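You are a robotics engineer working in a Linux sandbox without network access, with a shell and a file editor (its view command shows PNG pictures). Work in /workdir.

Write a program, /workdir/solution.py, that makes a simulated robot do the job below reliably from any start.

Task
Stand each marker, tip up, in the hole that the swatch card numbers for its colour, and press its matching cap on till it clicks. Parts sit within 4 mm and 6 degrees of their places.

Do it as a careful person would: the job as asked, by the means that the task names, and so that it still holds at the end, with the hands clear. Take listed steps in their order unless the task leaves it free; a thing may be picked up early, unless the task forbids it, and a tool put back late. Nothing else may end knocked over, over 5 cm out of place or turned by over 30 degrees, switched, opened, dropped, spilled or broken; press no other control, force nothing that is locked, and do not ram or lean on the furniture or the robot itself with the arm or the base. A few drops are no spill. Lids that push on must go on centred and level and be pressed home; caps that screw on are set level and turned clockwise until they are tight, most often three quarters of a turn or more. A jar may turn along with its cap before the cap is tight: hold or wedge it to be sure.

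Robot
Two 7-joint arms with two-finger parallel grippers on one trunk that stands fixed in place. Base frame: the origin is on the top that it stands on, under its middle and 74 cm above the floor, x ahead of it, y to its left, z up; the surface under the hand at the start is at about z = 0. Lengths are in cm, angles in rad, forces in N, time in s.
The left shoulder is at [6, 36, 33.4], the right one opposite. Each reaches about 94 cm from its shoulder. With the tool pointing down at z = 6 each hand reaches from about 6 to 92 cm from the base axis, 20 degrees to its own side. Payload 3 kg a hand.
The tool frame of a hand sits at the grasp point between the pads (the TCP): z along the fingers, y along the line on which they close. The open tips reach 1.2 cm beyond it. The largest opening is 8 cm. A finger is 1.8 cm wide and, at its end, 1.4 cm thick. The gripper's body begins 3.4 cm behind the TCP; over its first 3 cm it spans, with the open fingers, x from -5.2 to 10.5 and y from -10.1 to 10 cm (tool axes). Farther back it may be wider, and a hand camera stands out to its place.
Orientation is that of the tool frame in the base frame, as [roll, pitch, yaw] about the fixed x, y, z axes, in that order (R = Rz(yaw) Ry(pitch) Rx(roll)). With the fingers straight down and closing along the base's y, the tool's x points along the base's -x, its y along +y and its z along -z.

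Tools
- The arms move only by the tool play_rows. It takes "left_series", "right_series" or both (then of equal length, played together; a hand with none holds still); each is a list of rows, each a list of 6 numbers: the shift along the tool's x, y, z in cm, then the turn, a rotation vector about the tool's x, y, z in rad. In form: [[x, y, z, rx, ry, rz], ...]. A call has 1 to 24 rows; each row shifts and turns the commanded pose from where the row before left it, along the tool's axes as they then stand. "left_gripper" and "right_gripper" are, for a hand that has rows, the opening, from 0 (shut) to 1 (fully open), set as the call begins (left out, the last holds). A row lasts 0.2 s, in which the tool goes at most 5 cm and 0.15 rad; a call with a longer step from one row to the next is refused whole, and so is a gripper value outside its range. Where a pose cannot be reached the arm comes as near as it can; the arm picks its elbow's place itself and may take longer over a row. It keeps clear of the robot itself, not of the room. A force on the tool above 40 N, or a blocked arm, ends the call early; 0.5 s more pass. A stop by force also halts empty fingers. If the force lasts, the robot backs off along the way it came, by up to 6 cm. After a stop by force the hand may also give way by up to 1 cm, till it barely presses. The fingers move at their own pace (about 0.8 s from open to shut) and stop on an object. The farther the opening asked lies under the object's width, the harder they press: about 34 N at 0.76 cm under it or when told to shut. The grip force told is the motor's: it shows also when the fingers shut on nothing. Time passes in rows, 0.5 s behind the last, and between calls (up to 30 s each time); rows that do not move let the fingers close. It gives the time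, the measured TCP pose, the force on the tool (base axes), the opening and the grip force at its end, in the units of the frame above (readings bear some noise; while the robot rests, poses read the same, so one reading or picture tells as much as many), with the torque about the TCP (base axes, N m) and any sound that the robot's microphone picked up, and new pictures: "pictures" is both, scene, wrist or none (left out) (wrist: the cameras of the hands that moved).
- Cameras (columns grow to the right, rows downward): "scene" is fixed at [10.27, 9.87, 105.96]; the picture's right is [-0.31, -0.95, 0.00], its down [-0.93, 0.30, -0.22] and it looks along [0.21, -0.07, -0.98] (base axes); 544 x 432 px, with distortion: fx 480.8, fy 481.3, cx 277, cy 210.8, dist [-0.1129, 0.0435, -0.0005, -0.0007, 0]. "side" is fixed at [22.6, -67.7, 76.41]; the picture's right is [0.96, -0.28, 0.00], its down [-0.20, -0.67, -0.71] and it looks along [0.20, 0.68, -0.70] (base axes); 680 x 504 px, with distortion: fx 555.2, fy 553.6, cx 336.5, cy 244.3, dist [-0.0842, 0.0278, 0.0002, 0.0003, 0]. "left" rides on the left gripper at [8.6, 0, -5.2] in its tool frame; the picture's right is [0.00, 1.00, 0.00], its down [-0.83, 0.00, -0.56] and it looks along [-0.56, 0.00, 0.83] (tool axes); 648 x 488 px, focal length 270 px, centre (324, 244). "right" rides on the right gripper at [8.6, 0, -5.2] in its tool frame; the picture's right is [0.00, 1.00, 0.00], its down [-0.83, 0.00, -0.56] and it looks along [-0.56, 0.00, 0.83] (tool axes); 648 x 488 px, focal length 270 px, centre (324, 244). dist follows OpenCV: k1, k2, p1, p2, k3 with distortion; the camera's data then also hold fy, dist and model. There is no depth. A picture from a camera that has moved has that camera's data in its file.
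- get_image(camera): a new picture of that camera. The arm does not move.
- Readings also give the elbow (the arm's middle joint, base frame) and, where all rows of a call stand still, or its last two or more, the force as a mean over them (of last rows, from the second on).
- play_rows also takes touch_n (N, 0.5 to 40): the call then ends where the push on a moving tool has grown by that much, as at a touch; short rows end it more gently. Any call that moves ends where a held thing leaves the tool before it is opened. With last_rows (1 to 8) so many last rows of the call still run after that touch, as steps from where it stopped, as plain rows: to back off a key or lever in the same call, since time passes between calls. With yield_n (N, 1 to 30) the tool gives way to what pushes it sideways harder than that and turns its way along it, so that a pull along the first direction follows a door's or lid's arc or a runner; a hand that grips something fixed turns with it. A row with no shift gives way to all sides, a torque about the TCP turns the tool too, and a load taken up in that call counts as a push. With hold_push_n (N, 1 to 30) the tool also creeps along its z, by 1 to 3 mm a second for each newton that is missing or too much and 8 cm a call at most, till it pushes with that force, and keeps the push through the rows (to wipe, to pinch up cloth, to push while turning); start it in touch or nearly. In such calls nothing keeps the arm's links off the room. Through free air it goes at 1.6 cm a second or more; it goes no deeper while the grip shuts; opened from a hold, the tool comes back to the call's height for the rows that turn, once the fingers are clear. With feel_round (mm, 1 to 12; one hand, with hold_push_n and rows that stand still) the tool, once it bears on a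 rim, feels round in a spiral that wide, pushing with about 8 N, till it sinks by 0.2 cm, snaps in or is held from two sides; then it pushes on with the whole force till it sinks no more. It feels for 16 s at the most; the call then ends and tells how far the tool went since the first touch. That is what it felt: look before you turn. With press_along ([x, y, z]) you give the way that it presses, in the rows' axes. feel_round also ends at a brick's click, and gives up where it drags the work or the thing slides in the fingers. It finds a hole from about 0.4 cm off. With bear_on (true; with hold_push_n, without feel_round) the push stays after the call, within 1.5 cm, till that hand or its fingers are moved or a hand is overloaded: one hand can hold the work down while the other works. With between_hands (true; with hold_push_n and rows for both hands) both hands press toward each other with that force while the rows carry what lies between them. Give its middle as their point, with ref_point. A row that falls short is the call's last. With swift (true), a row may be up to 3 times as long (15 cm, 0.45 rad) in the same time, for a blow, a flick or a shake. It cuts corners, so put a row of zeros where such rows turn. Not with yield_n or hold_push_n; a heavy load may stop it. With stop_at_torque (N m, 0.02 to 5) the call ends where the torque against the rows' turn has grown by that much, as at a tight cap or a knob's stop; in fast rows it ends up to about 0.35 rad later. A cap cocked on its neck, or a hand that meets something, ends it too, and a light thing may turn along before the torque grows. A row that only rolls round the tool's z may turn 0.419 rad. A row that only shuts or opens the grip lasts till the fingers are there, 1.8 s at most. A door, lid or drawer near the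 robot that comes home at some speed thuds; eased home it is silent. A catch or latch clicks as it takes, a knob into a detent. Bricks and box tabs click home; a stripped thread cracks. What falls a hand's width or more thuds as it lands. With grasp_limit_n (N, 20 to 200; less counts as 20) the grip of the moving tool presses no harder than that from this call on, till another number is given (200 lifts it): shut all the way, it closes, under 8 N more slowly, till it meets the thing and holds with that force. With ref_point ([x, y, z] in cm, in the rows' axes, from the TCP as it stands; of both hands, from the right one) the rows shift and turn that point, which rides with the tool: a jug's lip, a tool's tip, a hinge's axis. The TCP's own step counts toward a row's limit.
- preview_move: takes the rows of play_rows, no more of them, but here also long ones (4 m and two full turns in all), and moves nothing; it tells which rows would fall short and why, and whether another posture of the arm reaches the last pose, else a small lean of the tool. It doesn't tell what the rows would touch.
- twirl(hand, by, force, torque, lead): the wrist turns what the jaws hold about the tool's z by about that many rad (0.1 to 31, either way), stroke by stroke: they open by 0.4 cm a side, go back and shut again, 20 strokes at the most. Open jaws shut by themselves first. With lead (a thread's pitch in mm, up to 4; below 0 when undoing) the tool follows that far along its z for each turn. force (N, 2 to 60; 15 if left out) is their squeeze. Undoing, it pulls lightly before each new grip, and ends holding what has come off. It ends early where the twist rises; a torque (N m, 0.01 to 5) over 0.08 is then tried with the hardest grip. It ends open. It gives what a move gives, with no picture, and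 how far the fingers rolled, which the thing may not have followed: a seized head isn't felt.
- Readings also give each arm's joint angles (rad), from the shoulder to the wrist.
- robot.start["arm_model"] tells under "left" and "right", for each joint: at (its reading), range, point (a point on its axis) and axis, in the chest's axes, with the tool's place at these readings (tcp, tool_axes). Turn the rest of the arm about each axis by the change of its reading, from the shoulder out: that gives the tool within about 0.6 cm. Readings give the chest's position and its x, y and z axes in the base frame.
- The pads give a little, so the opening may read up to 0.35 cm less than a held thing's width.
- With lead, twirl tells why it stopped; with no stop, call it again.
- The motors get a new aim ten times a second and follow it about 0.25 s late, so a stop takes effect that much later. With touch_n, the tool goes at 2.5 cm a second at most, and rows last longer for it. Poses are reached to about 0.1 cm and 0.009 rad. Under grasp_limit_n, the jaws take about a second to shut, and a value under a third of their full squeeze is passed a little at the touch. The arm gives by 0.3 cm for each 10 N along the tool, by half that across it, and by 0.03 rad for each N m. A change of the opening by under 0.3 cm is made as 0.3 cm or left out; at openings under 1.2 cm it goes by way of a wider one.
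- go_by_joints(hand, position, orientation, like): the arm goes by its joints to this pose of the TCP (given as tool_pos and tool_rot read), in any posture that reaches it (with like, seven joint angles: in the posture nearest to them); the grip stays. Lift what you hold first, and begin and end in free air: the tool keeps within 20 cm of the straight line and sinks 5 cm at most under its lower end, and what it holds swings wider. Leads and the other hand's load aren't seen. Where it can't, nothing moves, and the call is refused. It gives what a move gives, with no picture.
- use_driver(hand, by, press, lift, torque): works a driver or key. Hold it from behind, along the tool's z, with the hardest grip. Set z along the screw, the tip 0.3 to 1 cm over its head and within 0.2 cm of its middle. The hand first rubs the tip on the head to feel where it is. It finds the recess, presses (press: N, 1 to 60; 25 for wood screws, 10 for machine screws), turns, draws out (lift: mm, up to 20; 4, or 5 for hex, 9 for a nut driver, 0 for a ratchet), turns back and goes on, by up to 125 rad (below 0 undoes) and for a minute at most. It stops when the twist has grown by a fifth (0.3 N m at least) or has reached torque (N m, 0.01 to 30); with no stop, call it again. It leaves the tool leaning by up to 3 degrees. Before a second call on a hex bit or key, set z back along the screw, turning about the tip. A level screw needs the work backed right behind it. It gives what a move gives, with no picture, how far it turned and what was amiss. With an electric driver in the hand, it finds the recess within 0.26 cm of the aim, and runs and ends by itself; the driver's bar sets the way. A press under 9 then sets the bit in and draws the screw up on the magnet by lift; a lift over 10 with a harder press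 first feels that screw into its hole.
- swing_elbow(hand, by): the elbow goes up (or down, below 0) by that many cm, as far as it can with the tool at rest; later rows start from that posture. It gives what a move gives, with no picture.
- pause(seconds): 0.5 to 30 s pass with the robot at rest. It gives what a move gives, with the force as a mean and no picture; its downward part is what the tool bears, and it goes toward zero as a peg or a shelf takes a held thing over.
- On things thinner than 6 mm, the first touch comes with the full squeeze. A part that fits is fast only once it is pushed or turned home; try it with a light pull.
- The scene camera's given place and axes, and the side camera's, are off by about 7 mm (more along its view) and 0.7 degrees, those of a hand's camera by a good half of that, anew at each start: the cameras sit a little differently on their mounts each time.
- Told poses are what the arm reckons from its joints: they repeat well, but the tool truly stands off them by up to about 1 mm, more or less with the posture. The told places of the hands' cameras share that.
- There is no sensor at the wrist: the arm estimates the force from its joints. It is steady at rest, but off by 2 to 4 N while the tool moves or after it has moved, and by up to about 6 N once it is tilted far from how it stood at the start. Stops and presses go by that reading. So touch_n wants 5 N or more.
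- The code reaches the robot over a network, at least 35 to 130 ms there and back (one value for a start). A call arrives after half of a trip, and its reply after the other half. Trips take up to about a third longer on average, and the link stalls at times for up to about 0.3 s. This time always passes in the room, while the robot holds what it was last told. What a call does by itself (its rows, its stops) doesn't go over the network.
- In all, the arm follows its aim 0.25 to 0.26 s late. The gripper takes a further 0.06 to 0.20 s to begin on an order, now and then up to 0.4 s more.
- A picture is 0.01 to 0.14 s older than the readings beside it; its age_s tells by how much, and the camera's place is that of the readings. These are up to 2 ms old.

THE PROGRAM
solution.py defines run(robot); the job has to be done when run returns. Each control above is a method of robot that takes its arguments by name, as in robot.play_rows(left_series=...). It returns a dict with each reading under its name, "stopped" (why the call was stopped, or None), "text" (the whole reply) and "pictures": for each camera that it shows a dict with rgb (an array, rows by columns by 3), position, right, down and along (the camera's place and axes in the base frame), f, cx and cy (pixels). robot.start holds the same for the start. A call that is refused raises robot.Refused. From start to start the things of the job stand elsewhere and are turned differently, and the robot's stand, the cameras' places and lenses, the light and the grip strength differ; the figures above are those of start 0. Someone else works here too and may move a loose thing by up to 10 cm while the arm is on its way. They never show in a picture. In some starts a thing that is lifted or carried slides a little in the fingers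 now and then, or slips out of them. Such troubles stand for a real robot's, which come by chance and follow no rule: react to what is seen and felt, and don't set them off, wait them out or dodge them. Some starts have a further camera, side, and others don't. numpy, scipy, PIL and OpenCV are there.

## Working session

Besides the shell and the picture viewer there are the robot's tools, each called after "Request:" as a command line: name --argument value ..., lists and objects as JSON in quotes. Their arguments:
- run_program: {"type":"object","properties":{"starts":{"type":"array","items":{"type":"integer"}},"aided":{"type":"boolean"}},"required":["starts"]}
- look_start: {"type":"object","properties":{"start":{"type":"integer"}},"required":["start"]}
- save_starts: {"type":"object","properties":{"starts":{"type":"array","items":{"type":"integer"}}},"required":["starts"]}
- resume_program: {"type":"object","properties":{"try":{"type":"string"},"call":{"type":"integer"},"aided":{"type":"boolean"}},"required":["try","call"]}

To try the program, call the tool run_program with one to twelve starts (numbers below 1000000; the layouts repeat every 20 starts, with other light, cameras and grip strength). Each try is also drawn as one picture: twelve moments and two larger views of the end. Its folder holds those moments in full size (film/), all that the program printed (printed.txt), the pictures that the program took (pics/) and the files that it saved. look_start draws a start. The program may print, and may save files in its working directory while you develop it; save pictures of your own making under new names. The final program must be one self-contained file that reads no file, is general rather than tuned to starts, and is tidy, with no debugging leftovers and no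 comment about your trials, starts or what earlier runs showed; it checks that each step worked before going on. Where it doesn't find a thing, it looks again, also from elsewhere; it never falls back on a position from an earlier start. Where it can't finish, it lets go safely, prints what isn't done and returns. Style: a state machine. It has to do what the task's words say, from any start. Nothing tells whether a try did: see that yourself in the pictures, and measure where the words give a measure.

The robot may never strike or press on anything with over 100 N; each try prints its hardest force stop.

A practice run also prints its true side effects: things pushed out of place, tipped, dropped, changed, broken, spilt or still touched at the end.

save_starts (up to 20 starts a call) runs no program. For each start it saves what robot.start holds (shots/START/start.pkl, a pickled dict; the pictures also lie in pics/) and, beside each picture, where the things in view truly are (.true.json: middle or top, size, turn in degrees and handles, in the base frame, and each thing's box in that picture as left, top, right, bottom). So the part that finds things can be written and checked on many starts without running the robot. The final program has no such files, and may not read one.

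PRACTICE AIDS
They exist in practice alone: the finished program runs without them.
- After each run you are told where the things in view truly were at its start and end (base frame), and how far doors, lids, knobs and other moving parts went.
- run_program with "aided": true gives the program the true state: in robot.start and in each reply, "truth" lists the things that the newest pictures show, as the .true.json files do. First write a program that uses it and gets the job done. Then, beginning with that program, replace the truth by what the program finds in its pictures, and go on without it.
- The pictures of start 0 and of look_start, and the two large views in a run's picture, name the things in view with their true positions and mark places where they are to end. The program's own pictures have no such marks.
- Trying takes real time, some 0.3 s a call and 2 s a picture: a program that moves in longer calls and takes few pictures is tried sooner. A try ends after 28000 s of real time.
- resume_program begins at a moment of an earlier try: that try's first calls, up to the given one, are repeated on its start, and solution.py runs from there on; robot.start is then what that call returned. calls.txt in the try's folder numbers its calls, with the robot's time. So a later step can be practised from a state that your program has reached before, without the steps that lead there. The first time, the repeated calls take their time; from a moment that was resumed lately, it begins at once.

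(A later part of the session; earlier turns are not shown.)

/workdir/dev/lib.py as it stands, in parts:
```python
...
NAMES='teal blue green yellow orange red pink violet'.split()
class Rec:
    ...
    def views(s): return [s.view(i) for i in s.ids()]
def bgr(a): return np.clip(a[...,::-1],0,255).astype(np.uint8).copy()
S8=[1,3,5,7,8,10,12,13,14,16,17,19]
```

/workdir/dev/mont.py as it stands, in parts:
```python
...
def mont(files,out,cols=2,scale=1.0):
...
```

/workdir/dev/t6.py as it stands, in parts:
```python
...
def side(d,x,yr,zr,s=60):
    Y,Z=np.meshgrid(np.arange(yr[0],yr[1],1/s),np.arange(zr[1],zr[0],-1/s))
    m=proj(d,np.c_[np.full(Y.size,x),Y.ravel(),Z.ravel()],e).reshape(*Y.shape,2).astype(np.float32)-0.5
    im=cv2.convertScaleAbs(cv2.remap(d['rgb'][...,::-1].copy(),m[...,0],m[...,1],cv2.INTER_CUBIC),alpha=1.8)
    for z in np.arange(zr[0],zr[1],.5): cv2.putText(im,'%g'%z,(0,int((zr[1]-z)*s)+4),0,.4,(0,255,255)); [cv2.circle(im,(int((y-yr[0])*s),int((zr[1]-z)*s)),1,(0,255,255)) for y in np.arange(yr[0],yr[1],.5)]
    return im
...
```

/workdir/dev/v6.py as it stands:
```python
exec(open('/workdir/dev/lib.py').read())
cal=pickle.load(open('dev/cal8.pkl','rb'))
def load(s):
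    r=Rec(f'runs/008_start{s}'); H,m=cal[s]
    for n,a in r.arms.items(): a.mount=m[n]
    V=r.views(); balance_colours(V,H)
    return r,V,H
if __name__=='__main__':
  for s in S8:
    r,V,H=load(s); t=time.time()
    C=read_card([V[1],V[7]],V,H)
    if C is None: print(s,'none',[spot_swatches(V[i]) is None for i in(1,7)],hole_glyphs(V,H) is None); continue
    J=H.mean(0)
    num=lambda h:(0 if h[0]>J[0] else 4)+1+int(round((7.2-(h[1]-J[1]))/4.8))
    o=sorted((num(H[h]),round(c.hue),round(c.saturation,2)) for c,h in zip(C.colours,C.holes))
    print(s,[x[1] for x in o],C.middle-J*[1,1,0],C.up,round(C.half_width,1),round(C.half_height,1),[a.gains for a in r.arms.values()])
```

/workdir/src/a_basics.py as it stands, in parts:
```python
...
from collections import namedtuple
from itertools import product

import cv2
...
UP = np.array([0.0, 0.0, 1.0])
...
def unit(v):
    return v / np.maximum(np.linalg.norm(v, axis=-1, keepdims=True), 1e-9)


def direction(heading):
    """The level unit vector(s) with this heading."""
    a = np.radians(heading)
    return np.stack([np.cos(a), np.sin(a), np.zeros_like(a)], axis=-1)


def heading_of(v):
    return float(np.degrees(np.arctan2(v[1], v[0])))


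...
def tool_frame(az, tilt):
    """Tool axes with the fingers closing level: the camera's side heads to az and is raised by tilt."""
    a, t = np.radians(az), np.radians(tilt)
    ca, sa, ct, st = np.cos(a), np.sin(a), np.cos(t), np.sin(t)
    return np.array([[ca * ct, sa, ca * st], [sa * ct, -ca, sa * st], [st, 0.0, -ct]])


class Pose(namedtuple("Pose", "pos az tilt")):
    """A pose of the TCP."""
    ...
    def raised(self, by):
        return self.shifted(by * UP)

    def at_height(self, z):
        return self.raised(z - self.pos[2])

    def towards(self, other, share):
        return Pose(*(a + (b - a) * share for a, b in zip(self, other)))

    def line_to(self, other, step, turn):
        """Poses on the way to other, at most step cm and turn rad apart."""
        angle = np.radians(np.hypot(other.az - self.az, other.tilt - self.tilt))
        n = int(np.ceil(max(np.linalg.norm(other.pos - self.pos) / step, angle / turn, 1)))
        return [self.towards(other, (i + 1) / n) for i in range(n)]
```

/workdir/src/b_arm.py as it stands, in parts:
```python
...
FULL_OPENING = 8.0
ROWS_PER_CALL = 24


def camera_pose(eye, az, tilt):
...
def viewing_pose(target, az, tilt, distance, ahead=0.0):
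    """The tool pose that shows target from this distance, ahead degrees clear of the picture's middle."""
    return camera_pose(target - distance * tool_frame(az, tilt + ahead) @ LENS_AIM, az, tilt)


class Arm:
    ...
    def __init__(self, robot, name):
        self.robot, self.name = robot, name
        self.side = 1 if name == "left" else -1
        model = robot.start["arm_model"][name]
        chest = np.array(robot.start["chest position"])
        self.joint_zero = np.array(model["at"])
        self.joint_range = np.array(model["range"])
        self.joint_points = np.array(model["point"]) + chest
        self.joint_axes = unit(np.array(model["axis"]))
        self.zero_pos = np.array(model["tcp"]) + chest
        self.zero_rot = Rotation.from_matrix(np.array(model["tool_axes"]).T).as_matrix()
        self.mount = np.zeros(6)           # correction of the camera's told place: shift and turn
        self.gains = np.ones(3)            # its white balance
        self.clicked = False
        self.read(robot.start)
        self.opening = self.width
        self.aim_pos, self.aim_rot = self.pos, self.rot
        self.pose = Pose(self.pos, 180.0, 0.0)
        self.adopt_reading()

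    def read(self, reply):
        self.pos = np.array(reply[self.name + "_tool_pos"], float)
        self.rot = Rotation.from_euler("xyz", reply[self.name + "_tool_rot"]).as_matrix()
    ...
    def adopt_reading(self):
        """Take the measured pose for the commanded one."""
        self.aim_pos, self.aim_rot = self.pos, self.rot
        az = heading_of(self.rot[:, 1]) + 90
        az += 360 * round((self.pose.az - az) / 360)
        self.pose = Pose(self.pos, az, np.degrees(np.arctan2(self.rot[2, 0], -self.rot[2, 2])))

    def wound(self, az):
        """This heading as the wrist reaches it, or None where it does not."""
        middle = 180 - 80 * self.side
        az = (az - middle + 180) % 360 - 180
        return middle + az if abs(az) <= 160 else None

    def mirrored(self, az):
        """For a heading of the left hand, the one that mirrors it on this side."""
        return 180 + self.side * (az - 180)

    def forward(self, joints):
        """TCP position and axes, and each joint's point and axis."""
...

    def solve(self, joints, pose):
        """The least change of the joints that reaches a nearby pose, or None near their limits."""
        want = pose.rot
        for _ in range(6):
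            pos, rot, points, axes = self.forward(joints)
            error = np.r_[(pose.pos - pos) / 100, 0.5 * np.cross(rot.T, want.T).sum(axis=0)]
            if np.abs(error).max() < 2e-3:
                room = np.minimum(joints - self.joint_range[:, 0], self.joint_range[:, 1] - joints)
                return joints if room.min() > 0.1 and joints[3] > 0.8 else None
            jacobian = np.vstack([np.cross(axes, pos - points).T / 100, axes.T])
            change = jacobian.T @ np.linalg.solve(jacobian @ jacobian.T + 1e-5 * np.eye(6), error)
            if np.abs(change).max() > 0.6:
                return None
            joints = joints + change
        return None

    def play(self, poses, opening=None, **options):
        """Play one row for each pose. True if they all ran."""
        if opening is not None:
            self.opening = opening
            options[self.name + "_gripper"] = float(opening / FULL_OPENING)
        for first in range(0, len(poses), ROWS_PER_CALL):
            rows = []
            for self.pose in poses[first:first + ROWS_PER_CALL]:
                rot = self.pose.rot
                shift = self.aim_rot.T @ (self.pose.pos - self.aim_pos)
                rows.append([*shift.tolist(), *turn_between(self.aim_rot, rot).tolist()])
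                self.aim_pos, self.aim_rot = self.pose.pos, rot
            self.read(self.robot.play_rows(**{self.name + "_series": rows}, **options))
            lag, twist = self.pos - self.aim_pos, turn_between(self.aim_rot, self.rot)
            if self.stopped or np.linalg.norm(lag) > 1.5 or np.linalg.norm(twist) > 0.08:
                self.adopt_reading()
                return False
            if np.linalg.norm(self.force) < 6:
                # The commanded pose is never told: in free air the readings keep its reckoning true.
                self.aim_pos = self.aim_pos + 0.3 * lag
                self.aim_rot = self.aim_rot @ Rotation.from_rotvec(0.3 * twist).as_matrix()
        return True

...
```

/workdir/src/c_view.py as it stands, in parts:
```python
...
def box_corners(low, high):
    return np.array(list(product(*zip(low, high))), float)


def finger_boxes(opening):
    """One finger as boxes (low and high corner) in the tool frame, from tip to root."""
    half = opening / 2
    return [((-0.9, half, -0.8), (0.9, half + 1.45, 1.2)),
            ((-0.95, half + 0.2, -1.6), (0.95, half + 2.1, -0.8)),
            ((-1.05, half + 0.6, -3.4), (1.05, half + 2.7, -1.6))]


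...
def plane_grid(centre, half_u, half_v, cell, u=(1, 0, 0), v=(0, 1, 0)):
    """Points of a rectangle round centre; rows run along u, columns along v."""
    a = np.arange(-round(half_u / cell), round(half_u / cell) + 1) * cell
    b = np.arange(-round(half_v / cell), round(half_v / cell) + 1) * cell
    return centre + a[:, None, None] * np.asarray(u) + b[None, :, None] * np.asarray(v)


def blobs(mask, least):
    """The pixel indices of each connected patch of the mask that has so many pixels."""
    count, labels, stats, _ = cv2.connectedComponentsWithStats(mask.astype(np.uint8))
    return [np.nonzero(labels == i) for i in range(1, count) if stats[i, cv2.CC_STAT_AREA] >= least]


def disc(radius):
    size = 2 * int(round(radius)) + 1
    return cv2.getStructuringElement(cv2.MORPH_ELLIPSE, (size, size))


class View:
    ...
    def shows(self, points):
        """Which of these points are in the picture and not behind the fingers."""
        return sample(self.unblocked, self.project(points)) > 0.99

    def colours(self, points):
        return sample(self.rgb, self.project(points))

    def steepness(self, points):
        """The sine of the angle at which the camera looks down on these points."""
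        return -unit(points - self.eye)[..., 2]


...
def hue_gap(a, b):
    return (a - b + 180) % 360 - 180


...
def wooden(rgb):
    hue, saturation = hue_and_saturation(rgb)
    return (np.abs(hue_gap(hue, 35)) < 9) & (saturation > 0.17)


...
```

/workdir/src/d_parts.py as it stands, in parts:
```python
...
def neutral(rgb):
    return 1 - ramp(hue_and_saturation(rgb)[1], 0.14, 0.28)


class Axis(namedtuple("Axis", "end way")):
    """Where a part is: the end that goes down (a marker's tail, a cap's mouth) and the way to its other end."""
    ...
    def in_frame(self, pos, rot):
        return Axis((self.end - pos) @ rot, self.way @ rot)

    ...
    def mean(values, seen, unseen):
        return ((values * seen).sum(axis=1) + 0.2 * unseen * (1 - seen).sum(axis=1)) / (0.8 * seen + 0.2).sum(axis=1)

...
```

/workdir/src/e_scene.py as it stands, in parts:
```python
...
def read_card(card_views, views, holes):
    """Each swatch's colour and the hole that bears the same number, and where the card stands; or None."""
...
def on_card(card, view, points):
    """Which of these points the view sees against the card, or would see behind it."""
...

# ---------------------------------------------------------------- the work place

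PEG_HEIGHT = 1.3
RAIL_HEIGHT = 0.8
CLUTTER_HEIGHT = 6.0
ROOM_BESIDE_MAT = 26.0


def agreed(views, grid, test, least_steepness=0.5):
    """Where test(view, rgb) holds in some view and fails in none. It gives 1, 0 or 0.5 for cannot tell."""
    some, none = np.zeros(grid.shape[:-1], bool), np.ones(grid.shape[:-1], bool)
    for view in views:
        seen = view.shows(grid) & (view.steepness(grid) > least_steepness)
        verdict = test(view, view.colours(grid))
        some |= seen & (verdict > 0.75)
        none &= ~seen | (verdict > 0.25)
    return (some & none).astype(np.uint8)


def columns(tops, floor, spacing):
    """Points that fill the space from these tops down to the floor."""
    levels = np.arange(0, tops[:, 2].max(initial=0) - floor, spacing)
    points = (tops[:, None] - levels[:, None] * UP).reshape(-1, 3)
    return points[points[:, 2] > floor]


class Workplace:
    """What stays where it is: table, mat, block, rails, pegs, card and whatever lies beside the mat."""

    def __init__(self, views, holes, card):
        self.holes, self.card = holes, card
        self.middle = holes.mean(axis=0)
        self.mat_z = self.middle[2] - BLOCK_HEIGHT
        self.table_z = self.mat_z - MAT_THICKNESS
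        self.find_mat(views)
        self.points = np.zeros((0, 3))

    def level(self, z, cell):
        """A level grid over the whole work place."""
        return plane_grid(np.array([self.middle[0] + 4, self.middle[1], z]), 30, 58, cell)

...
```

View /workdir/dev/m1.png

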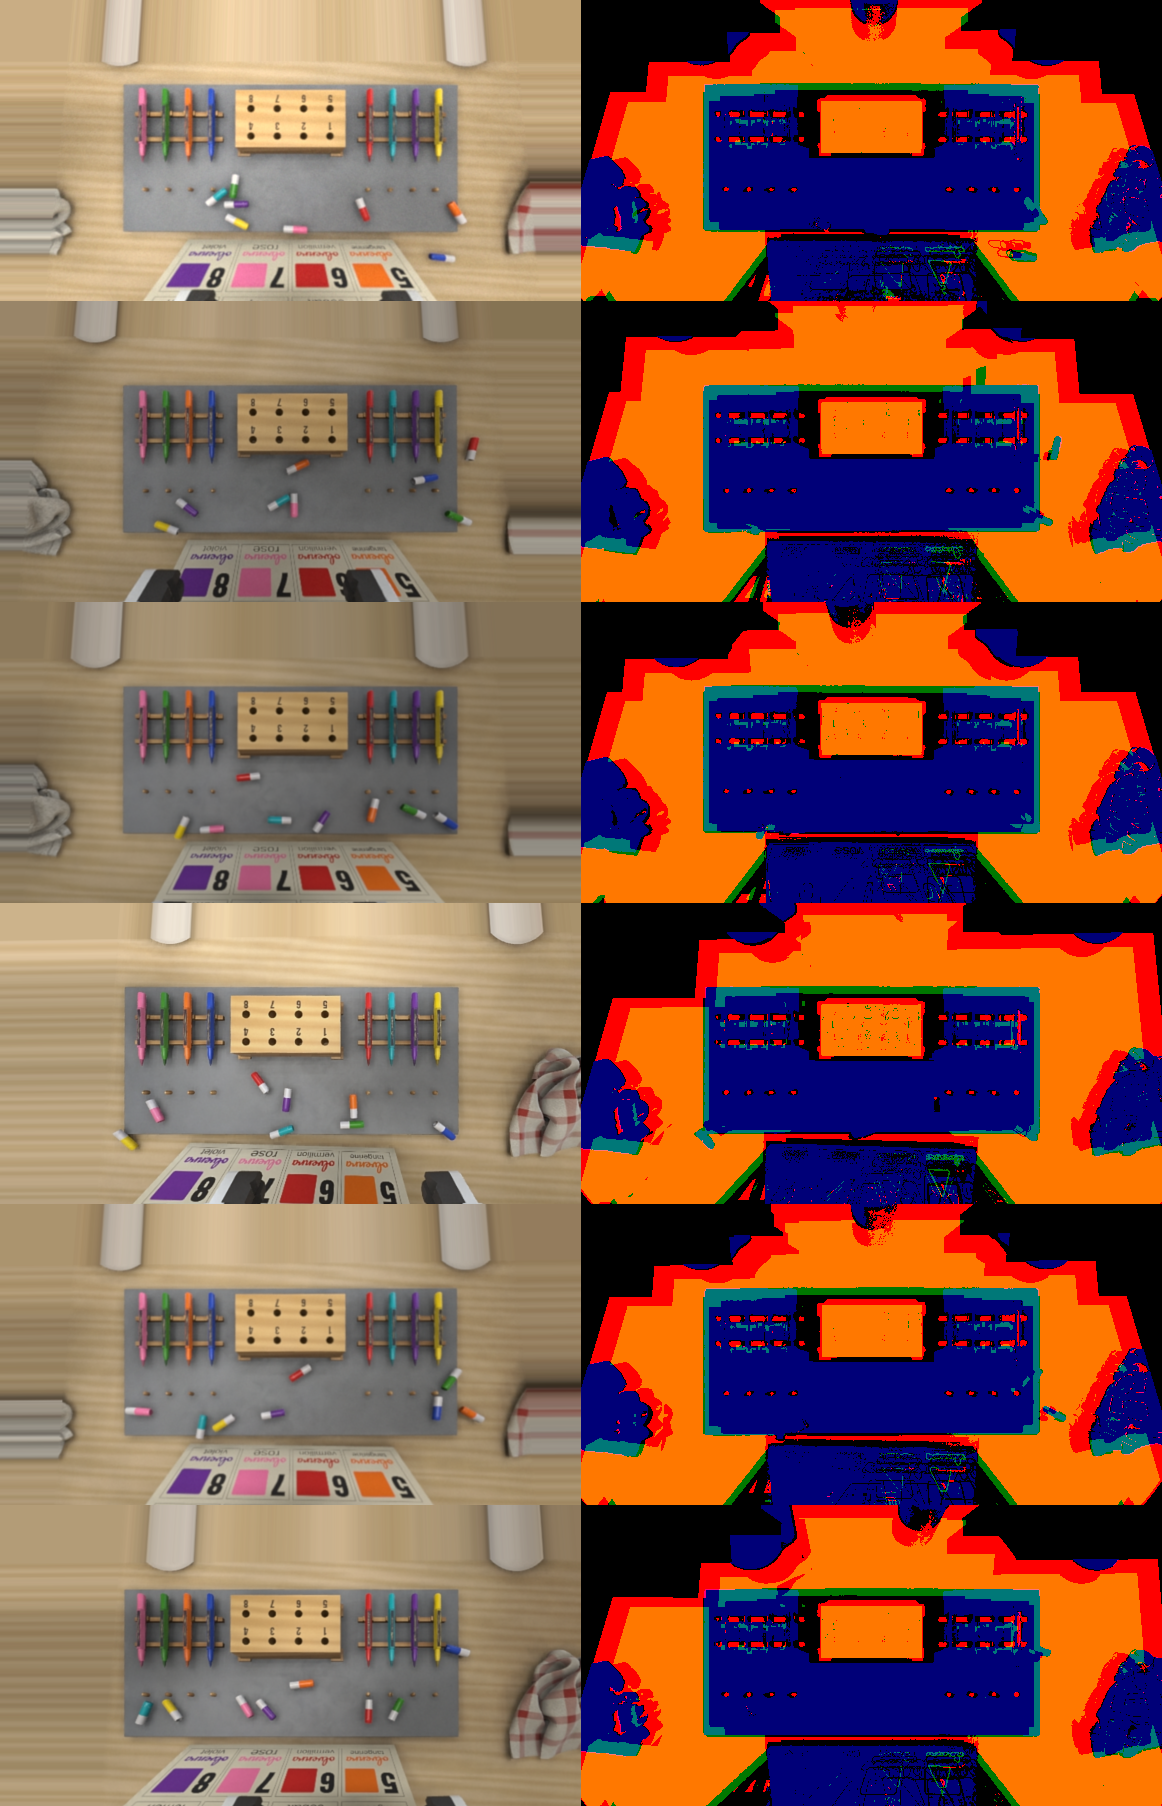

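```bash
cd /workdir; python3 - <<'E'
p='src/e_scene.py'; s=open(p).read()
s=s[:s.index("# ---------------------------------------------------------------- the work place")]
s+='''# ---------------------------------------------------------------- the work place

PEG_HEIGHT = 1.3
RAIL_HEIGHT = 0.8
CLUTTER_HEIGHT = 6.0
ROOM_BESIDE_MAT = 27.0


def agreed(views, grid, is_so, is_not):
    """The points of a grid where some view finds colours that pass is_so, and none finds any that pass is_not."""
    some, none = np.zeros(grid.shape[:-1], bool), np.ones(grid.shape[:-1], bool)
    for view in views:
        seen, rgb = view.shows(grid) & (view.steepness(grid) > 0.55), view.colours(grid)
        some |= seen & is_so(rgb)
        none &= ~(seen & is_not(rgb))
    return (some & none).astype(np.uint8)


def columns(tops, floor, spacing):
    """Points that fill the space from these tops down to the floor."""
    levels = np.arange(0, tops[:, 2].max(initial=0) - floor, spacing)
    points = (tops[:, None] - levels[:, None] * UP).reshape(-1, 3)
    return points[points[:, 2] > floor]


class Workplace:
    """What stays where it is: table, mat, block, rails, pegs, card and whatever lies beside the mat."""

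    def __init__(self, views, holes, card):
        self.holes, self.card = holes, card
        self.middle = holes.mean(axis=0)
        self.mat_z = self.middle[2] - BLOCK_HEIGHT
        self.table_z = self.mat_z - MAT_THICKNESS
        along = unit(holes[HOLE_COUNT // 2 - 1] - holes[0])
        along *= np.sign(along[1])
        self.axes = np.array([np.cross(along, UP), along])
        self.mat = self.find_mat(views)
        self.block = self.find_block(views)
        self.points = np.zeros((0, 3))

    def level(self, z, cell):
        """A level grid over the whole work place."""
        return plane_grid(np.array([*(self.middle + 4 * self.axes[0])[:2], z]), 28, 58, cell, *self.axes)

    def rectangle(self, grid, mask):
        """The bounds, along the block's axes, of the patch that lies most about the block."""
        near = np.linalg.norm((grid - self.middle)[..., :2], axis=-1) < 14
        patch = max(blobs(mask, 1), key=lambda blob: near[blob].sum())
        return np.quantile(grid[patch] @ self.axes.T, [0.002, 0.998], axis=0)

    def find_mat(self, views):
        grid = self.level(self.mat_z, 0.25)
        votes = sum(view.shows(grid) * ~on_card(self.card, view, grid) * view.steepness(grid).clip(0) ** 4
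                    * (neutral(view.colours(grid)) - 0.5) for view in views)
        return self.rectangle(grid, cv2.morphologyEx((votes > 0).astype(np.uint8), cv2.MORPH_OPEN, disc(4)))

    def find_block(self, views):
        grid = self.level(self.middle[2], 0.2)
        wood = agreed(views, grid, wooden, lambda rgb: neutral(rgb) > 0.5) * (self.beyond(self.mat, grid) < -1.5)
        wood = cv2.morphologyEx(wood, cv2.MORPH_CLOSE, disc(2))
        return self.rectangle(grid, cv2.morphologyEx(wood, cv2.MORPH_OPEN, disc(4))) + [[-0.15], [0.15]]

    def beyond(self, bounds, points):
        """How far these points are outside a rectangle; below 0 inside."""
        spread = points @ self.axes.T
        return np.maximum(bounds[0] - spread, spread - bounds[1]).max(axis=-1)

    def floor(self, points):
        return np.where(self.beyond(self.mat, points) < 0, self.mat_z, self.table_z)

    def walls(self, points):
        """How far these points keep from where walls may be: behind the card and well beside the mat."""
        behind = (self.card.middle + self.card.half_height * self.card.up) @ self.axes[0] + 1.0
        return -self.beyond([[-np.inf, self.mat[0, 1] - ROOM_BESIDE_MAT], [behind, self.mat[1, 1] + ROOM_BESIDE_MAT]], points)

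    def edge(self, bounds, z, spacing):
        (x0, y0), (x1, y1) = bounds
        corners = np.array([(x0, y0), (x0, y1), (x1, y1), (x1, y0), (x0, y0)]) @ self.axes + z * UP
        return np.concatenate([np.linspace(a, b, int(np.linalg.norm(b - a) / spacing)) for a, b in zip(corners, corners[1:])])

    def map_fixtures(self, views, lying):
        """Gather points on all that a hand could run into, apart from the parts, whose points are given."""
        coarse = self.level(self.middle[2], 1.0)
        card = plane_grid(self.card.middle, self.card.half_height, self.card.half_width, 0.8, self.card.up, self.card.right)
        card = card.reshape(-1, 3) + 0.4 * np.cross(self.card.right, self.card.up)
        self.points = np.concatenate([
            self.edge(self.mat, self.mat_z - 0.1, 0.5), coarse[self.beyond(self.block, coarse) < 0],
            columns(self.edge(self.block, self.middle[2], 0.5), self.mat_z, 0.7), card[card[:, 2] > self.table_z],
            self.woodwork(views, lying), self.clutter(views)])

    def woodwork(self, views, lying):
        """The rails and pegs on the mat."""
        cell = 0.15
        grid = self.level(self.mat_z + 0.7, cell)
        wood = agreed(views, grid, wooden, lambda rgb: neutral(rgb) > 0.8)
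        wood &= (self.beyond(self.mat, grid) < -1.5) & (self.beyond(self.block, grid) > 0.2)
        covered = np.zeros_like(wood)
        cells = np.round((lying - grid[0, 0]) @ self.axes.T / cell).astype(int)
        covered[tuple(np.clip(cells, 0, np.array(wood.shape) - 1).T)] = 1
        wood &= 1 - cv2.dilate(covered, disc(2))
        wood = cv2.morphologyEx(wood, cv2.MORPH_OPEN, np.ones((2, 2)))
        wood = cv2.dilate(cv2.morphologyEx(wood, cv2.MORPH_CLOSE, np.ones((1, int(2.9 / cell) | 1))), disc(1))
        points = [np.zeros((0, 3))]
        for rows, cols in blobs(wood, 1):
            if max(np.ptp(rows), np.ptp(cols)) * cell < 1.6:
                ring = grid[rows, cols].mean(axis=0) + 0.42 * direction(np.arange(0, 360, 45.0))
                points.append(columns(ring + (PEG_HEIGHT - 0.7) * UP, self.mat_z, 0.45))
            else:
                keep = cols % 3 == 0
                points.append(grid[rows[keep], cols[keep]] + (RAIL_HEIGHT - 0.7) * UP)
        return np.concatenate(points)

    def clutter(self, views):
        """A mound over whatever covers the table beside the mat."""
        grid = self.level(self.table_z + 1.5, 0.5)
        other = agreed(views, grid, lambda rgb: ~wooden(rgb), wooden)
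        other = cv2.morphologyEx(other, cv2.MORPH_CLOSE, disc(2)) * (self.beyond(self.mat, grid) > 1.5)
        other &= ~on_card(self.card, views[0], grid)
        other = cv2.dilate(cv2.morphologyEx(other, cv2.MORPH_OPEN, disc(3)), disc(1))
        rise = np.minimum(0.5 * cv2.distanceTransform(other, cv2.DIST_L2, 3), CLUTTER_HEIGHT - 1.5)
        return (grid + rise[..., None] * UP)[::2, ::2][other[::2, ::2] > 0]
'''
open(p,'w').write(s)

p='src/b_arm.py'; s=open(p).read()
s=s.replace('''        self.pose = Pose(self.pos, 180.0, 0.0)
        self.adopt_reading()
''','''        self.pose = Pose(self.pos, 180.0, 0.0)
        self.adopt_reading()
        self.rest_joints = self.joints * [0, 1, 0, 1, 0, 1, 0]
        self.rest_pose = Pose(self.forward(self.rest_joints)[0], 180.0, 0.0)
''')
old=s[s.index("    def wound(self, az):"):s.index("    def mirrored")]
s=s.replace(old,'''    def wound(self, pose):
        """The pose with its heading counted the way round that the wrist turns to it."""
        middle = 180 - 80 * self.side
        return pose._replace(az=middle + (pose.az - middle + 180) % 360 - 180)

''')
old=s[s.index("    def solve(self"):s.index("    def play(self")]
s=s.replace(old,'''    def solve(self, joints, pose, upright):
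        """The least change of the joints that reaches a nearby pose, or None near their limits."""
        want = pose.rot
        for _ in range(7):
            pos, rot, points, axes = self.forward(joints)
            error = np.r_[(pose.pos - pos) / 100, 0.5 * np.cross(rot.T, want.T).sum(axis=0)]
            if np.abs(error).max() < 2e-3:
                room = np.minimum(joints - self.joint_range[:, 0], self.joint_range[:, 1] - joints)
                inside = self.side * (points[3, 1] - points[0, 1]) < ELBOW_OUT
                return joints if room.min() > 0.12 and joints[3] > 0.8 and inside else None
            jacobian = np.vstack([np.cross(axes, pos - points).T / 100, axes.T])
            jacobian[:, 2] *= not upright
            change = jacobian.T @ np.linalg.solve(jacobian @ jacobian.T + 1e-5 * np.eye(6), error)
            if np.abs(change).max() > 0.9:
                return None
            joints = joints + change
        return None

    def track(self, joints, poses, upright):
        """The joints at each of these poses in turn, as far as they can be reached."""
        reached = []
        for pose in poses:
            joints = self.solve(joints, pose, upright)
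            if joints is None:
                break
            reached.append(joints)
        return reached

    def posture(self, pose):
        """The joints that reach pose with the elbow upright, or None."""
        poses = self.rest_pose.line_to(pose, 8, 0.3)
        reached = self.track(self.rest_joints, poses, True)
        return reached[-1] if len(reached) == len(poses) else None

    def straighten(self):
        """Bring the elbow back upright, with the tool in free air."""
        joints, pose = self.posture(self.pose), self.pose
        if joints is None or np.abs(joints - self.joints).max() < 0.1:
            return
        try:
            self.read(self.robot.go_by_joints(
                hand=self.name, position=pose.pos.tolist(), like=joints.tolist(),
                orientation=Rotation.from_matrix(pose.rot).as_euler("xyz").tolist()))
        except self.robot.Refused:
            return
        self.adopt_reading()

    def fly(self, goal):
        """Go straight to goal through free air, keeping the elbow from drifting. True if it got there."""
        def rows_ahead():
            reached = self.track(self.joints, poses[:ROWS_PER_CALL], False)
            return next((i for i, joints in enumerate(reached) if abs(joints[2]) > 0.6), len(reached))

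        poses = self.pose.line_to(goal, 4.0, 0.125) + [goal]
        while poses:
            if rows_ahead() < min(3, len(poses)):
                self.straighten()
            count = max(rows_ahead(), 3)
            if not self.play(poses[:count]):
                return False
            poses = poses[count:]
        return True

''')
s=s.replace("ROWS_PER_CALL = 24\n","ROWS_PER_CALL = 24\nELBOW_OUT = 5.0                            # how far an elbow may stand out beside its shoulder\n")
open(p,'w').write(s)
E
cat > src/f_plan.py <<'E'


# ---------------------------------------------------------------- planning

# Half of the hand as boxes in the tool frame: body, plug, camera, its stalk, wrist and its bulge.
HAND_BOXES = [((-2.15, 0, -10.5), (2.15, 10.5, -3.25)), ((-5.4, 0, -8.3), (-2, 2.1, -4.2)),
              ((7.0, 0, -8.6), (11.1, 1.6, -4.6)), ((2, 0, -10.2), (8.2, 0.8, -6.8)),
              ((-4.8, 0, -28), (4.8, 4.8, -10.8)), ((-3.4, 0, -16.7), (3.4, 10, -11.3))]
PLENTY = 3.0                # clearance beyond which more is no better
COMFORTABLE = 0.55
TIGHTEST = 0.12
RELEASE_GAP = 0.45          # between each finger and a part that has been let go
CAP_SEAT = 10.8             # the station on a marker that its cap's mouth comes down to
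REACH_ACROSS = 22.0         # how far an arm works beyond the middle of the block

# grip: where the part will be in the tool frame.  width: what the shut fingers should read.
Grasp = namedtuple("Grasp", "arm pose opening grip width")


class Part:
    """A marker or a cap, and what is known of it."""

    def __init__(self, shape, colour, hole, marker=None):
        self.shape, self.colour, self.hole, self.marker = shape, colour, hole, marker
        self.axis = None
        self.sure = False       # seen from two sides since it last moved
        self.home = False       # standing in its hole, or pressed on its marker
        self.tries = 0

    def points(self, axis=None):
        """Points on its surface."""
        axis = axis or self.axis
        stations = np.linspace(0, self.shape.length, int(self.shape.length / 0.45) + 1)
        ring = direction(np.arange(0, 360, 45.0))[:, :2] @ np.linalg.svd(axis.way[None])[2][1:]
        radii = np.interp(stations, *self.shape.profile.T)
        return (axis.at(stations)[:, None] + radii[:, None, None] * ring).reshape(-1, 3)


def box_gap(local, boxes):
    """The least distance from points in the tool frame to boxes that stand for both of its halves."""
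    low, high = np.array(boxes, float).transpose(1, 0, 2)
    local = np.column_stack([local[:, 0], np.abs(local[:, 1]), local[:, 2]])
    local = local[((local > low.min(axis=0) - PLENTY) & (local < high.max(axis=0) + PLENTY)).all(axis=1), None]
    outside = np.maximum(np.maximum(low - local, local - high), 0)
    return float(np.sqrt(np.einsum("nbi,nbi->nb", outside, outside).min(initial=PLENTY ** 2)))


def line_gap(points, start, end):
    span = end - start
    shares = np.clip((points - start) @ span / (span @ span), 0, 1)
    return np.linalg.norm(points - start - shares[:, None] * span, axis=1).min()


def finger_reach(lean):
    """How far the fingertips reach below the TCP when they lean by this much."""
    return 1.2 * np.cos(np.radians(lean)) + 0.9 * abs(np.sin(np.radians(lean)))


def grasp_across(part, axis, station, lean, bite, gap, skew=0.0, side=-1):
    """Fingers on either side of a lying part, bite cm below its axis; the camera is towards its end on this side."""
    toward = side * axis.way
    above = axis.at(station) + (finger_reach(lean) - bite) * unit(UP - axis.way[2] * axis.way)
    pose = Pose(above, heading_of(toward), lean + np.degrees(np.arcsin(toward[2])))
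    width = 2 * part.shape.radius
    opening = 1.4 / np.cos(np.radians(skew)) + 2 * abs(np.tan(np.radians(skew))) + 2 * gap
    return Grasp(None, pose._replace(az=pose.az + skew), opening, axis.in_frame(pose.pos, pose.rot), width)


def grasp_by_ends(part, axis, lean, shift, gap, side):
    """Fingers on the two ends of a lying cap, shift cm off its axis."""
    az = heading_of(axis.way) + 90 * side
    pose = Pose(axis.at(CAP.length / 2) + (finger_reach(lean) - 0.55) * UP + shift * direction(az), az, lean)
    return Grasp(None, pose, CAP.length + 2 * gap, axis.in_frame(pose.pos, pose.rot), CAP.length)


def choices(make, **options):
    """(cost, thing) for each mix of the options, cheapest first. An option maps its values to their costs."""
    mixes = sorted(product(*(option.items() for option in options.values())), key=lambda mix: sum(c for _, c in mix))
    for mix in mixes:
        yield sum(cost for _, cost in mix), make(**{name: value for name, (value, _) in zip(options, mix)})


def working_grasps(part, axis):
    """Grasps from which the hand can swing the part upright, with the camera looking at its lower end."""
    if part.shape is MARKER:
        return choices(partial(grasp_across, part, axis), lean={40: 0, 45: 0.1, 33: 0.15, 26: 0.4},
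                       station={10.4: 0, 10.9: 0.05, 9.4: 0.2, 8.3: 0.3, 7.2: 0.4},
                       bite={0.9: 0, 0.7: 0.1, 0.48: 0.3}, gap={0.7: 0, 0.4: 0.25})
    return choices(partial(grasp_across, part, axis), lean={38: 0, 32: 0.08, 45: 0.12, 25: 0.3},
                   station={3.3: 0, 3.7: 0.05, 2.8: 0.15}, bite={0.55: 0, 0.42: 0.25}, gap={0.55: 0, 0.3: 0.25},
                   skew={0: 0, -10: 0.35, 10: 0.35})


def moving_grasps(part, axis):
    """Grasps that will do to lay a part down elsewhere."""
    length, leans, sides = part.shape.length, {0: 0, -15: 0.05, 15: 0.05, 30: 0.15, -25: 0.15}, {-1: 0, 1: 0}
    across = choices(partial(grasp_across, part, axis), lean=leans, side=sides, bite={0.53: 0, 0.38: 0.3},
                     station={0.5 * length: 0, 0.25 * length: 0.15, 0.75 * length: 0.15}, gap={0.55: 0, 0.3: 0.25},
                     skew={0: 0, -18: 0.3, 18: 0.3, -35: 0.6, 35: 0.6})
    if part.shape is MARKER or abs(axis.way[2]) > 0.12:
        return across
    by_ends = choices(partial(grasp_by_ends, part, axis), lean=leans, side=sides,
                      shift={0: 0.2, -0.45: 0.45, 0.45: 0.45}, gap={0.6: 0, 0.3: 0.25})
    return merge(across, by_ends, key=lambda choice: choice[0])


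def cheapest(candidates, room, accept, least=TIGHTEST):
    """What accept makes of the best candidate that it takes; tight room counts as a cost."""
    waiting = []
    for count, (cost, thing) in enumerate(chain(candidates, [(np.inf, None)])):
        while waiting and waiting[0][0] <= cost:
            result = accept(heappop(waiting)[2])
            if result is not None:
                return result
        gap = room(thing) if thing is not None else 0.0
        if gap >= least:
            heappush(waiting, (cost + 2.5 * max(COMFORTABLE - gap, 0), count, thing))
    return None


def upright_pose(grip, end, az):
    """The pose that holds a part upright with its lower end there."""
    tilt = np.degrees(np.arctan2(grip.way[0], -grip.way[2]))
    return Pose(end - tool_frame(az, tilt) @ grip.end, az, tilt)


def lying_pose(grip, axis):
    """The pose that lays a held part along this level axis."""
    crosswise = abs(grip.way[1]) < 0.7
    tilt = np.degrees(np.arctan(grip.way[2] / grip.way[0])) if crosswise else 0.0
    az = heading_of(axis.way) - heading_of(tool_frame(0, tilt) @ grip.way)
    return Pose(axis.end - tool_frame(az, tilt) @ grip.end, az, tilt)


class Planner:
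    """Finds grasps, places and ways that keep clear of the work place and the parts."""

    def __init__(self, place, arms, parts):
        self.place, self.arms, self.parts = place, arms, parts

    def seat(self, part):
        """Where a part belongs."""
        foot = self.place.holes[part.hole] - HOLE_DEPTH * UP
        return Axis(foot + (CAP_SEAT * UP if part.shape is CAP else 0), UP)

    def depth(self, part):
        """0 for the row of holes near the robot, 1 for the far one."""
        return int((self.place.holes[part.hole] - self.place.middle) @ self.place.axes[0] > 0)

    def obstacles(self, *without, later=False):
        """Points on everything but these parts; later: as it will be once the markers stand."""
        clouds = [self.place.points]
        for part in self.parts:
            axis = self.seat(part) if later and part.shape is MARKER and not part.home else part.axis
            if axis is not None and part not in without:
                clouds.append(part.points(axis))
        return np.concatenate(clouds)

    def room(self, pose, opening, cloud, held=None):
        """The least clearance of the hand, and of the points of what it holds (in the tool frame)."""
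        rot = pose.rot
        fingers = finger_boxes(opening)
        fingers[0] = ((fingers[0][0][0], 0, fingers[0][0][2]), fingers[0][1])
        local = (cloud - pose.pos) @ rot
        half = np.concatenate([box_corners(*box) for box in fingers + HAND_BOXES])
        corners = pose.pos + np.concatenate([half, half * [1, -1, 1]]) @ rot.T
        height = (corners[:, 2] - self.place.floor(corners)).min()
        gap = min(box_gap(local, HAND_BOXES), box_gap(local, fingers), self.place.walls(corners).min(),
                  height + 0.45 if height > 0.1 else 0.0)
        if held is not None:
            gap = min(gap, line_gap(local, *held) - 0.7)
        return gap

    def reach(self, arm, pose, cloud):
        """The pose as this arm takes it, or None where it can't or its wrist has no room."""
        pose = arm.wound(pose)
        joints = arm.posture(pose) if arm.side * (self.place.middle[1] - pose.pos[1]) < REACH_ACROSS else None
        if joints is None:
            return None
        points = arm.forward(joints)[2]
        clear = min(line_gap(cloud, points[3], points[5]), line_gap(cloud, points[5], points[6]),
                    self.place.walls(points[5:]).min())
        return pose if clear > 7 else None

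    def nearest_arms(self, point):
        return sorted(self.arms, key=lambda arm: arm.side * (self.place.middle[1] - point[1]))

    def find_grasp(self, part, axis, candidates, cloud, usable, arms=None, least=TIGHTEST):
        """The best of these grasps that an arm can reach and for which usable(grasp) holds."""
        own = part.points(axis)
        cloud = cloud[np.linalg.norm(cloud - axis.end, axis=1) < 42]
        reachable = {}

        def room(grasp):
            gap = self.room(grasp.pose, grasp.opening, cloud)
            return gap and min(gap, box_gap((own - grasp.pose.pos) @ grasp.pose.rot, HAND_BOXES) + 0.2)

        def accept(grasp):
            for arm in arms or self.nearest_arms(axis.end):
                key = arm, round(grasp.pose.az), round(grasp.pose.tilt)
                if key not in reachable:
                    reachable[key] = all(self.reach(arm, grasp.pose.raised(z), cloud) for z in (0, 14))
                taken = grasp._replace(arm=arm, pose=arm.wound(grasp.pose))
                if reachable[key] and usable(taken):
                    return taken
            return None

        return cheapest(candidates, room, accept, least)

    def seating(self, part, arm, grip, cloud):
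        """The pose in which this arm holds the part where it belongs, or None."""
        end, opening = self.seat(part).end, 2 * (part.shape.radius + RELEASE_GAP)
        turns = {0: 0, -15: 0.1, 15: 0.1, -30: 0.2, 30: 0.2, -50: 0.4, 50: 0.4, -90: 0.8, 90: 0.8, 180: 1.0}
        return cheapest(choices(lambda az: upright_pose(grip, end, az), az=turns),
                        lambda pose: self.room(pose, opening, cloud),
                        lambda pose: self.reach(arm, pose.raised(7), cloud) and self.reach(arm, pose, cloud), 0.25)

    def working_grasp(self, part, axis=None, later=False, arms=None, least=TIGHTEST):
        """A grasp from which the part can go straight to where it belongs, or None."""
        axis = axis or part.axis
        cloud, at_seat = self.obstacles(part, later=later), self.obstacles(part, part.marker, later=later)
        at_seat = at_seat[np.linalg.norm(at_seat - self.place.middle, axis=1) < 36]
        seatable = {}

        def usable(grasp):
            key = grasp.arm, *np.round(grasp.grip.end, 1)
            if key not in seatable:
                seatable[key] = self.seating(part, grasp.arm, grasp.grip, at_seat) is not None
            return seatable[key]

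        return self.find_grasp(part, axis, working_grasps(part, axis), cloud, usable, arms, least)

    def moving_grasp(self, part, arms=None):
        return self.find_grasp(part, part.axis, moving_grasps(part, part.axis), self.obstacles(part), lambda _: True, arms)

    def lay_by(self, part, arm, grip, width):
        """A free spot on the mat from which the held part can be worked with: (pose, axis), or None."""
        place, shape, cloud = self.place, part.shape, self.obstacles(part)
        things = cloud[place.beyond(place.mat, cloud) < -0.3]
        grid = place.level(place.mat_z + shape.radius, 1.5).reshape(-1, 3)
        grid = grid[place.beyond(place.mat, grid) < -3]
        liked = place.middle + 13 * place.axes[0] + 4 * arm.side * place.axes[1]
        spots = []
        for middle, (heading, cost) in product(grid, {0: 0, 45: 1, -45: 1, 90: 2, -90: 2}.items()):
            off = (middle - liked) @ place.axes.T
            spots.append((cost + abs(off[0]) / 3 + abs(off[1]) / 25, Axis(middle - shape.length / 2 * direction(heading), direction(heading))))
        tried = 0
        for space in (2.6, 1.4):
            for _, axis in sorted(spots, key=lambda spot: spot[0]):
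                ends, pose = axis.at(np.array([0, shape.length])), lying_pose(grip, axis)
                if (place.beyond(place.mat, ends).max() > -1 or line_gap(things, *ends) < space + shape.radius
                        or self.room(pose, width + 2 * RELEASE_GAP, cloud) < 0.4 or not self.reach(arm, pose, cloud)):
                    continue
                if self.working_grasp(part, axis, later=shape is CAP, least=0.45):
                    return arm.wound(pose), axis
                tried += 1
                if tried % 15 == 0:
                    break
        return None

    def viewpoints(self, target, distance=24.0):
        """(arm, pose) for views of target from several sides."""
        cloud = self.obstacles()
        for az, tilt in ((145, 8), (215, 8), (180, 32), (180, -8), (90, 15), (270, 15), (120, -8), (240, -8)):
            for arm, farther in product(self.nearest_arms(target), (0, 8)):
                pose = viewing_pose(target, az, tilt, distance + farther, 8)
                pose = self.room(pose, FULL_OPENING, cloud) > 2 and self.reach(arm, pose, cloud)
                if pose:
                    yield arm, pose
                    break

    def route(self, arm, goal, cloud, held):
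        """Corners of a way up, across and down to goal, with the way across as low as is safe; or None."""
        lowest = max(arm.pose.pos[2], goal.pos[2])
        middle = arm.pose.towards(goal, 0.5)
        detour = middle._replace(pos=np.array([self.place.middle[0] + 12, middle.pos[1], 0]), tilt=0.0)
        for vias, z in product(([], [detour]), lowest + np.arange(0, 32, 4)):
            corners = [pose.at_height(z) for pose in (arm.pose, *vias, goal)]
            poses = [pose for a, b in zip(corners, corners[1:]) for pose in a.line_to(b, 2.5, 0.15)]
            if all(self.room(pose, arm.opening, cloud, held) > 2.0 for pose in poses):
                start = arm.posture(corners[0])
                if len(arm.track(arm.joints if start is None else start, poses, True)) == len(poses):
                    return corners
        return None
E
python3 - <<'E'
p='/workdir/src/a_basics.py'; s=open(p).read()
s=s.replace("from itertools import product\n","from enum import Enum, auto\nfrom functools import partial\nfrom heapq import heappop, heappush, merge\nfrom itertools import chain, product\n")
open(p,'w').write(s)
E
cat > dev/p1.py <<'E'
exec(open('/workdir/dev/v6.py').read().split("if __name__")[0])
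import json,copy
def tru(t,shape):
    w=direction(t['yaw']+(90. if shape is CAP else -90.)); return Axis(np.array(t['centre'])-w*shape.length/2,w)
def world(s):
    r,V,H=load(s); C=read_card([V[1],V[7]],V,H); W=Workplace(V,H,C)
    order=[min(range(8),key=lambda i:abs(hue_gap(C.colours[i].hue,h))) for h in (183,228,108,52,22,1,339,276)]
    M=[Part(MARKER,C.colours[i],C.holes[i]) for i in order]; K=[Part(CAP,m.colour,m.hole,m) for m in M]
    for p,t,n in zip(M+K,r.start['truth'],NAMES*2): p.axis=tru(t,p.shape); p.name=n
    W.map_fixtures(V,np.concatenate([p.points() for p in M+K]))
    return r,V,W,M,K
if __name__=='__main__':
  ims=[]
  for s in S8[:6]:
    t=time.time(); r,V,W,M,K=world(s); print(s,W.block-W.middle@W.axes.T,len(W.points),time.time()-t)
    g=W.level(2,0.1); im=bgr(V[0].colours(g)*0.7)
    for p in W.points:
        a,b=((p-g[0,0])@W.axes.T/0.1).astype(int); cv2.circle(im,(b,a),1,(0,int(min(255,p[2]*45)),int(255-min(255,p[2]*45))),-1)
    ims.append(im[100:])
  mont(ims,'dev/m1.png',2,0.8)
E
python3 dev/p1.py
```

```text
1 [[ -5.95 -10.15]
 [  4.55  10.15]] 6150 4.4960386753082275
3 [[-5.95 -9.95]
 [ 4.55 10.15]] 5967 4.492408275604248
5 [[ -5.95 -10.15]
 [  4.55  10.15]] 6181 4.146869659423828
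7 [[ -5.95 -10.15]
 [  4.55  10.15]] 6117 4.2193145751953125
8 [[-5.95 -9.95]
 [ 4.55 10.15]] 6289 4.0484373569488525
10 [[ -5.95 -10.15]
 [  4.55  10.15]] 6237 4.262864828109741
```

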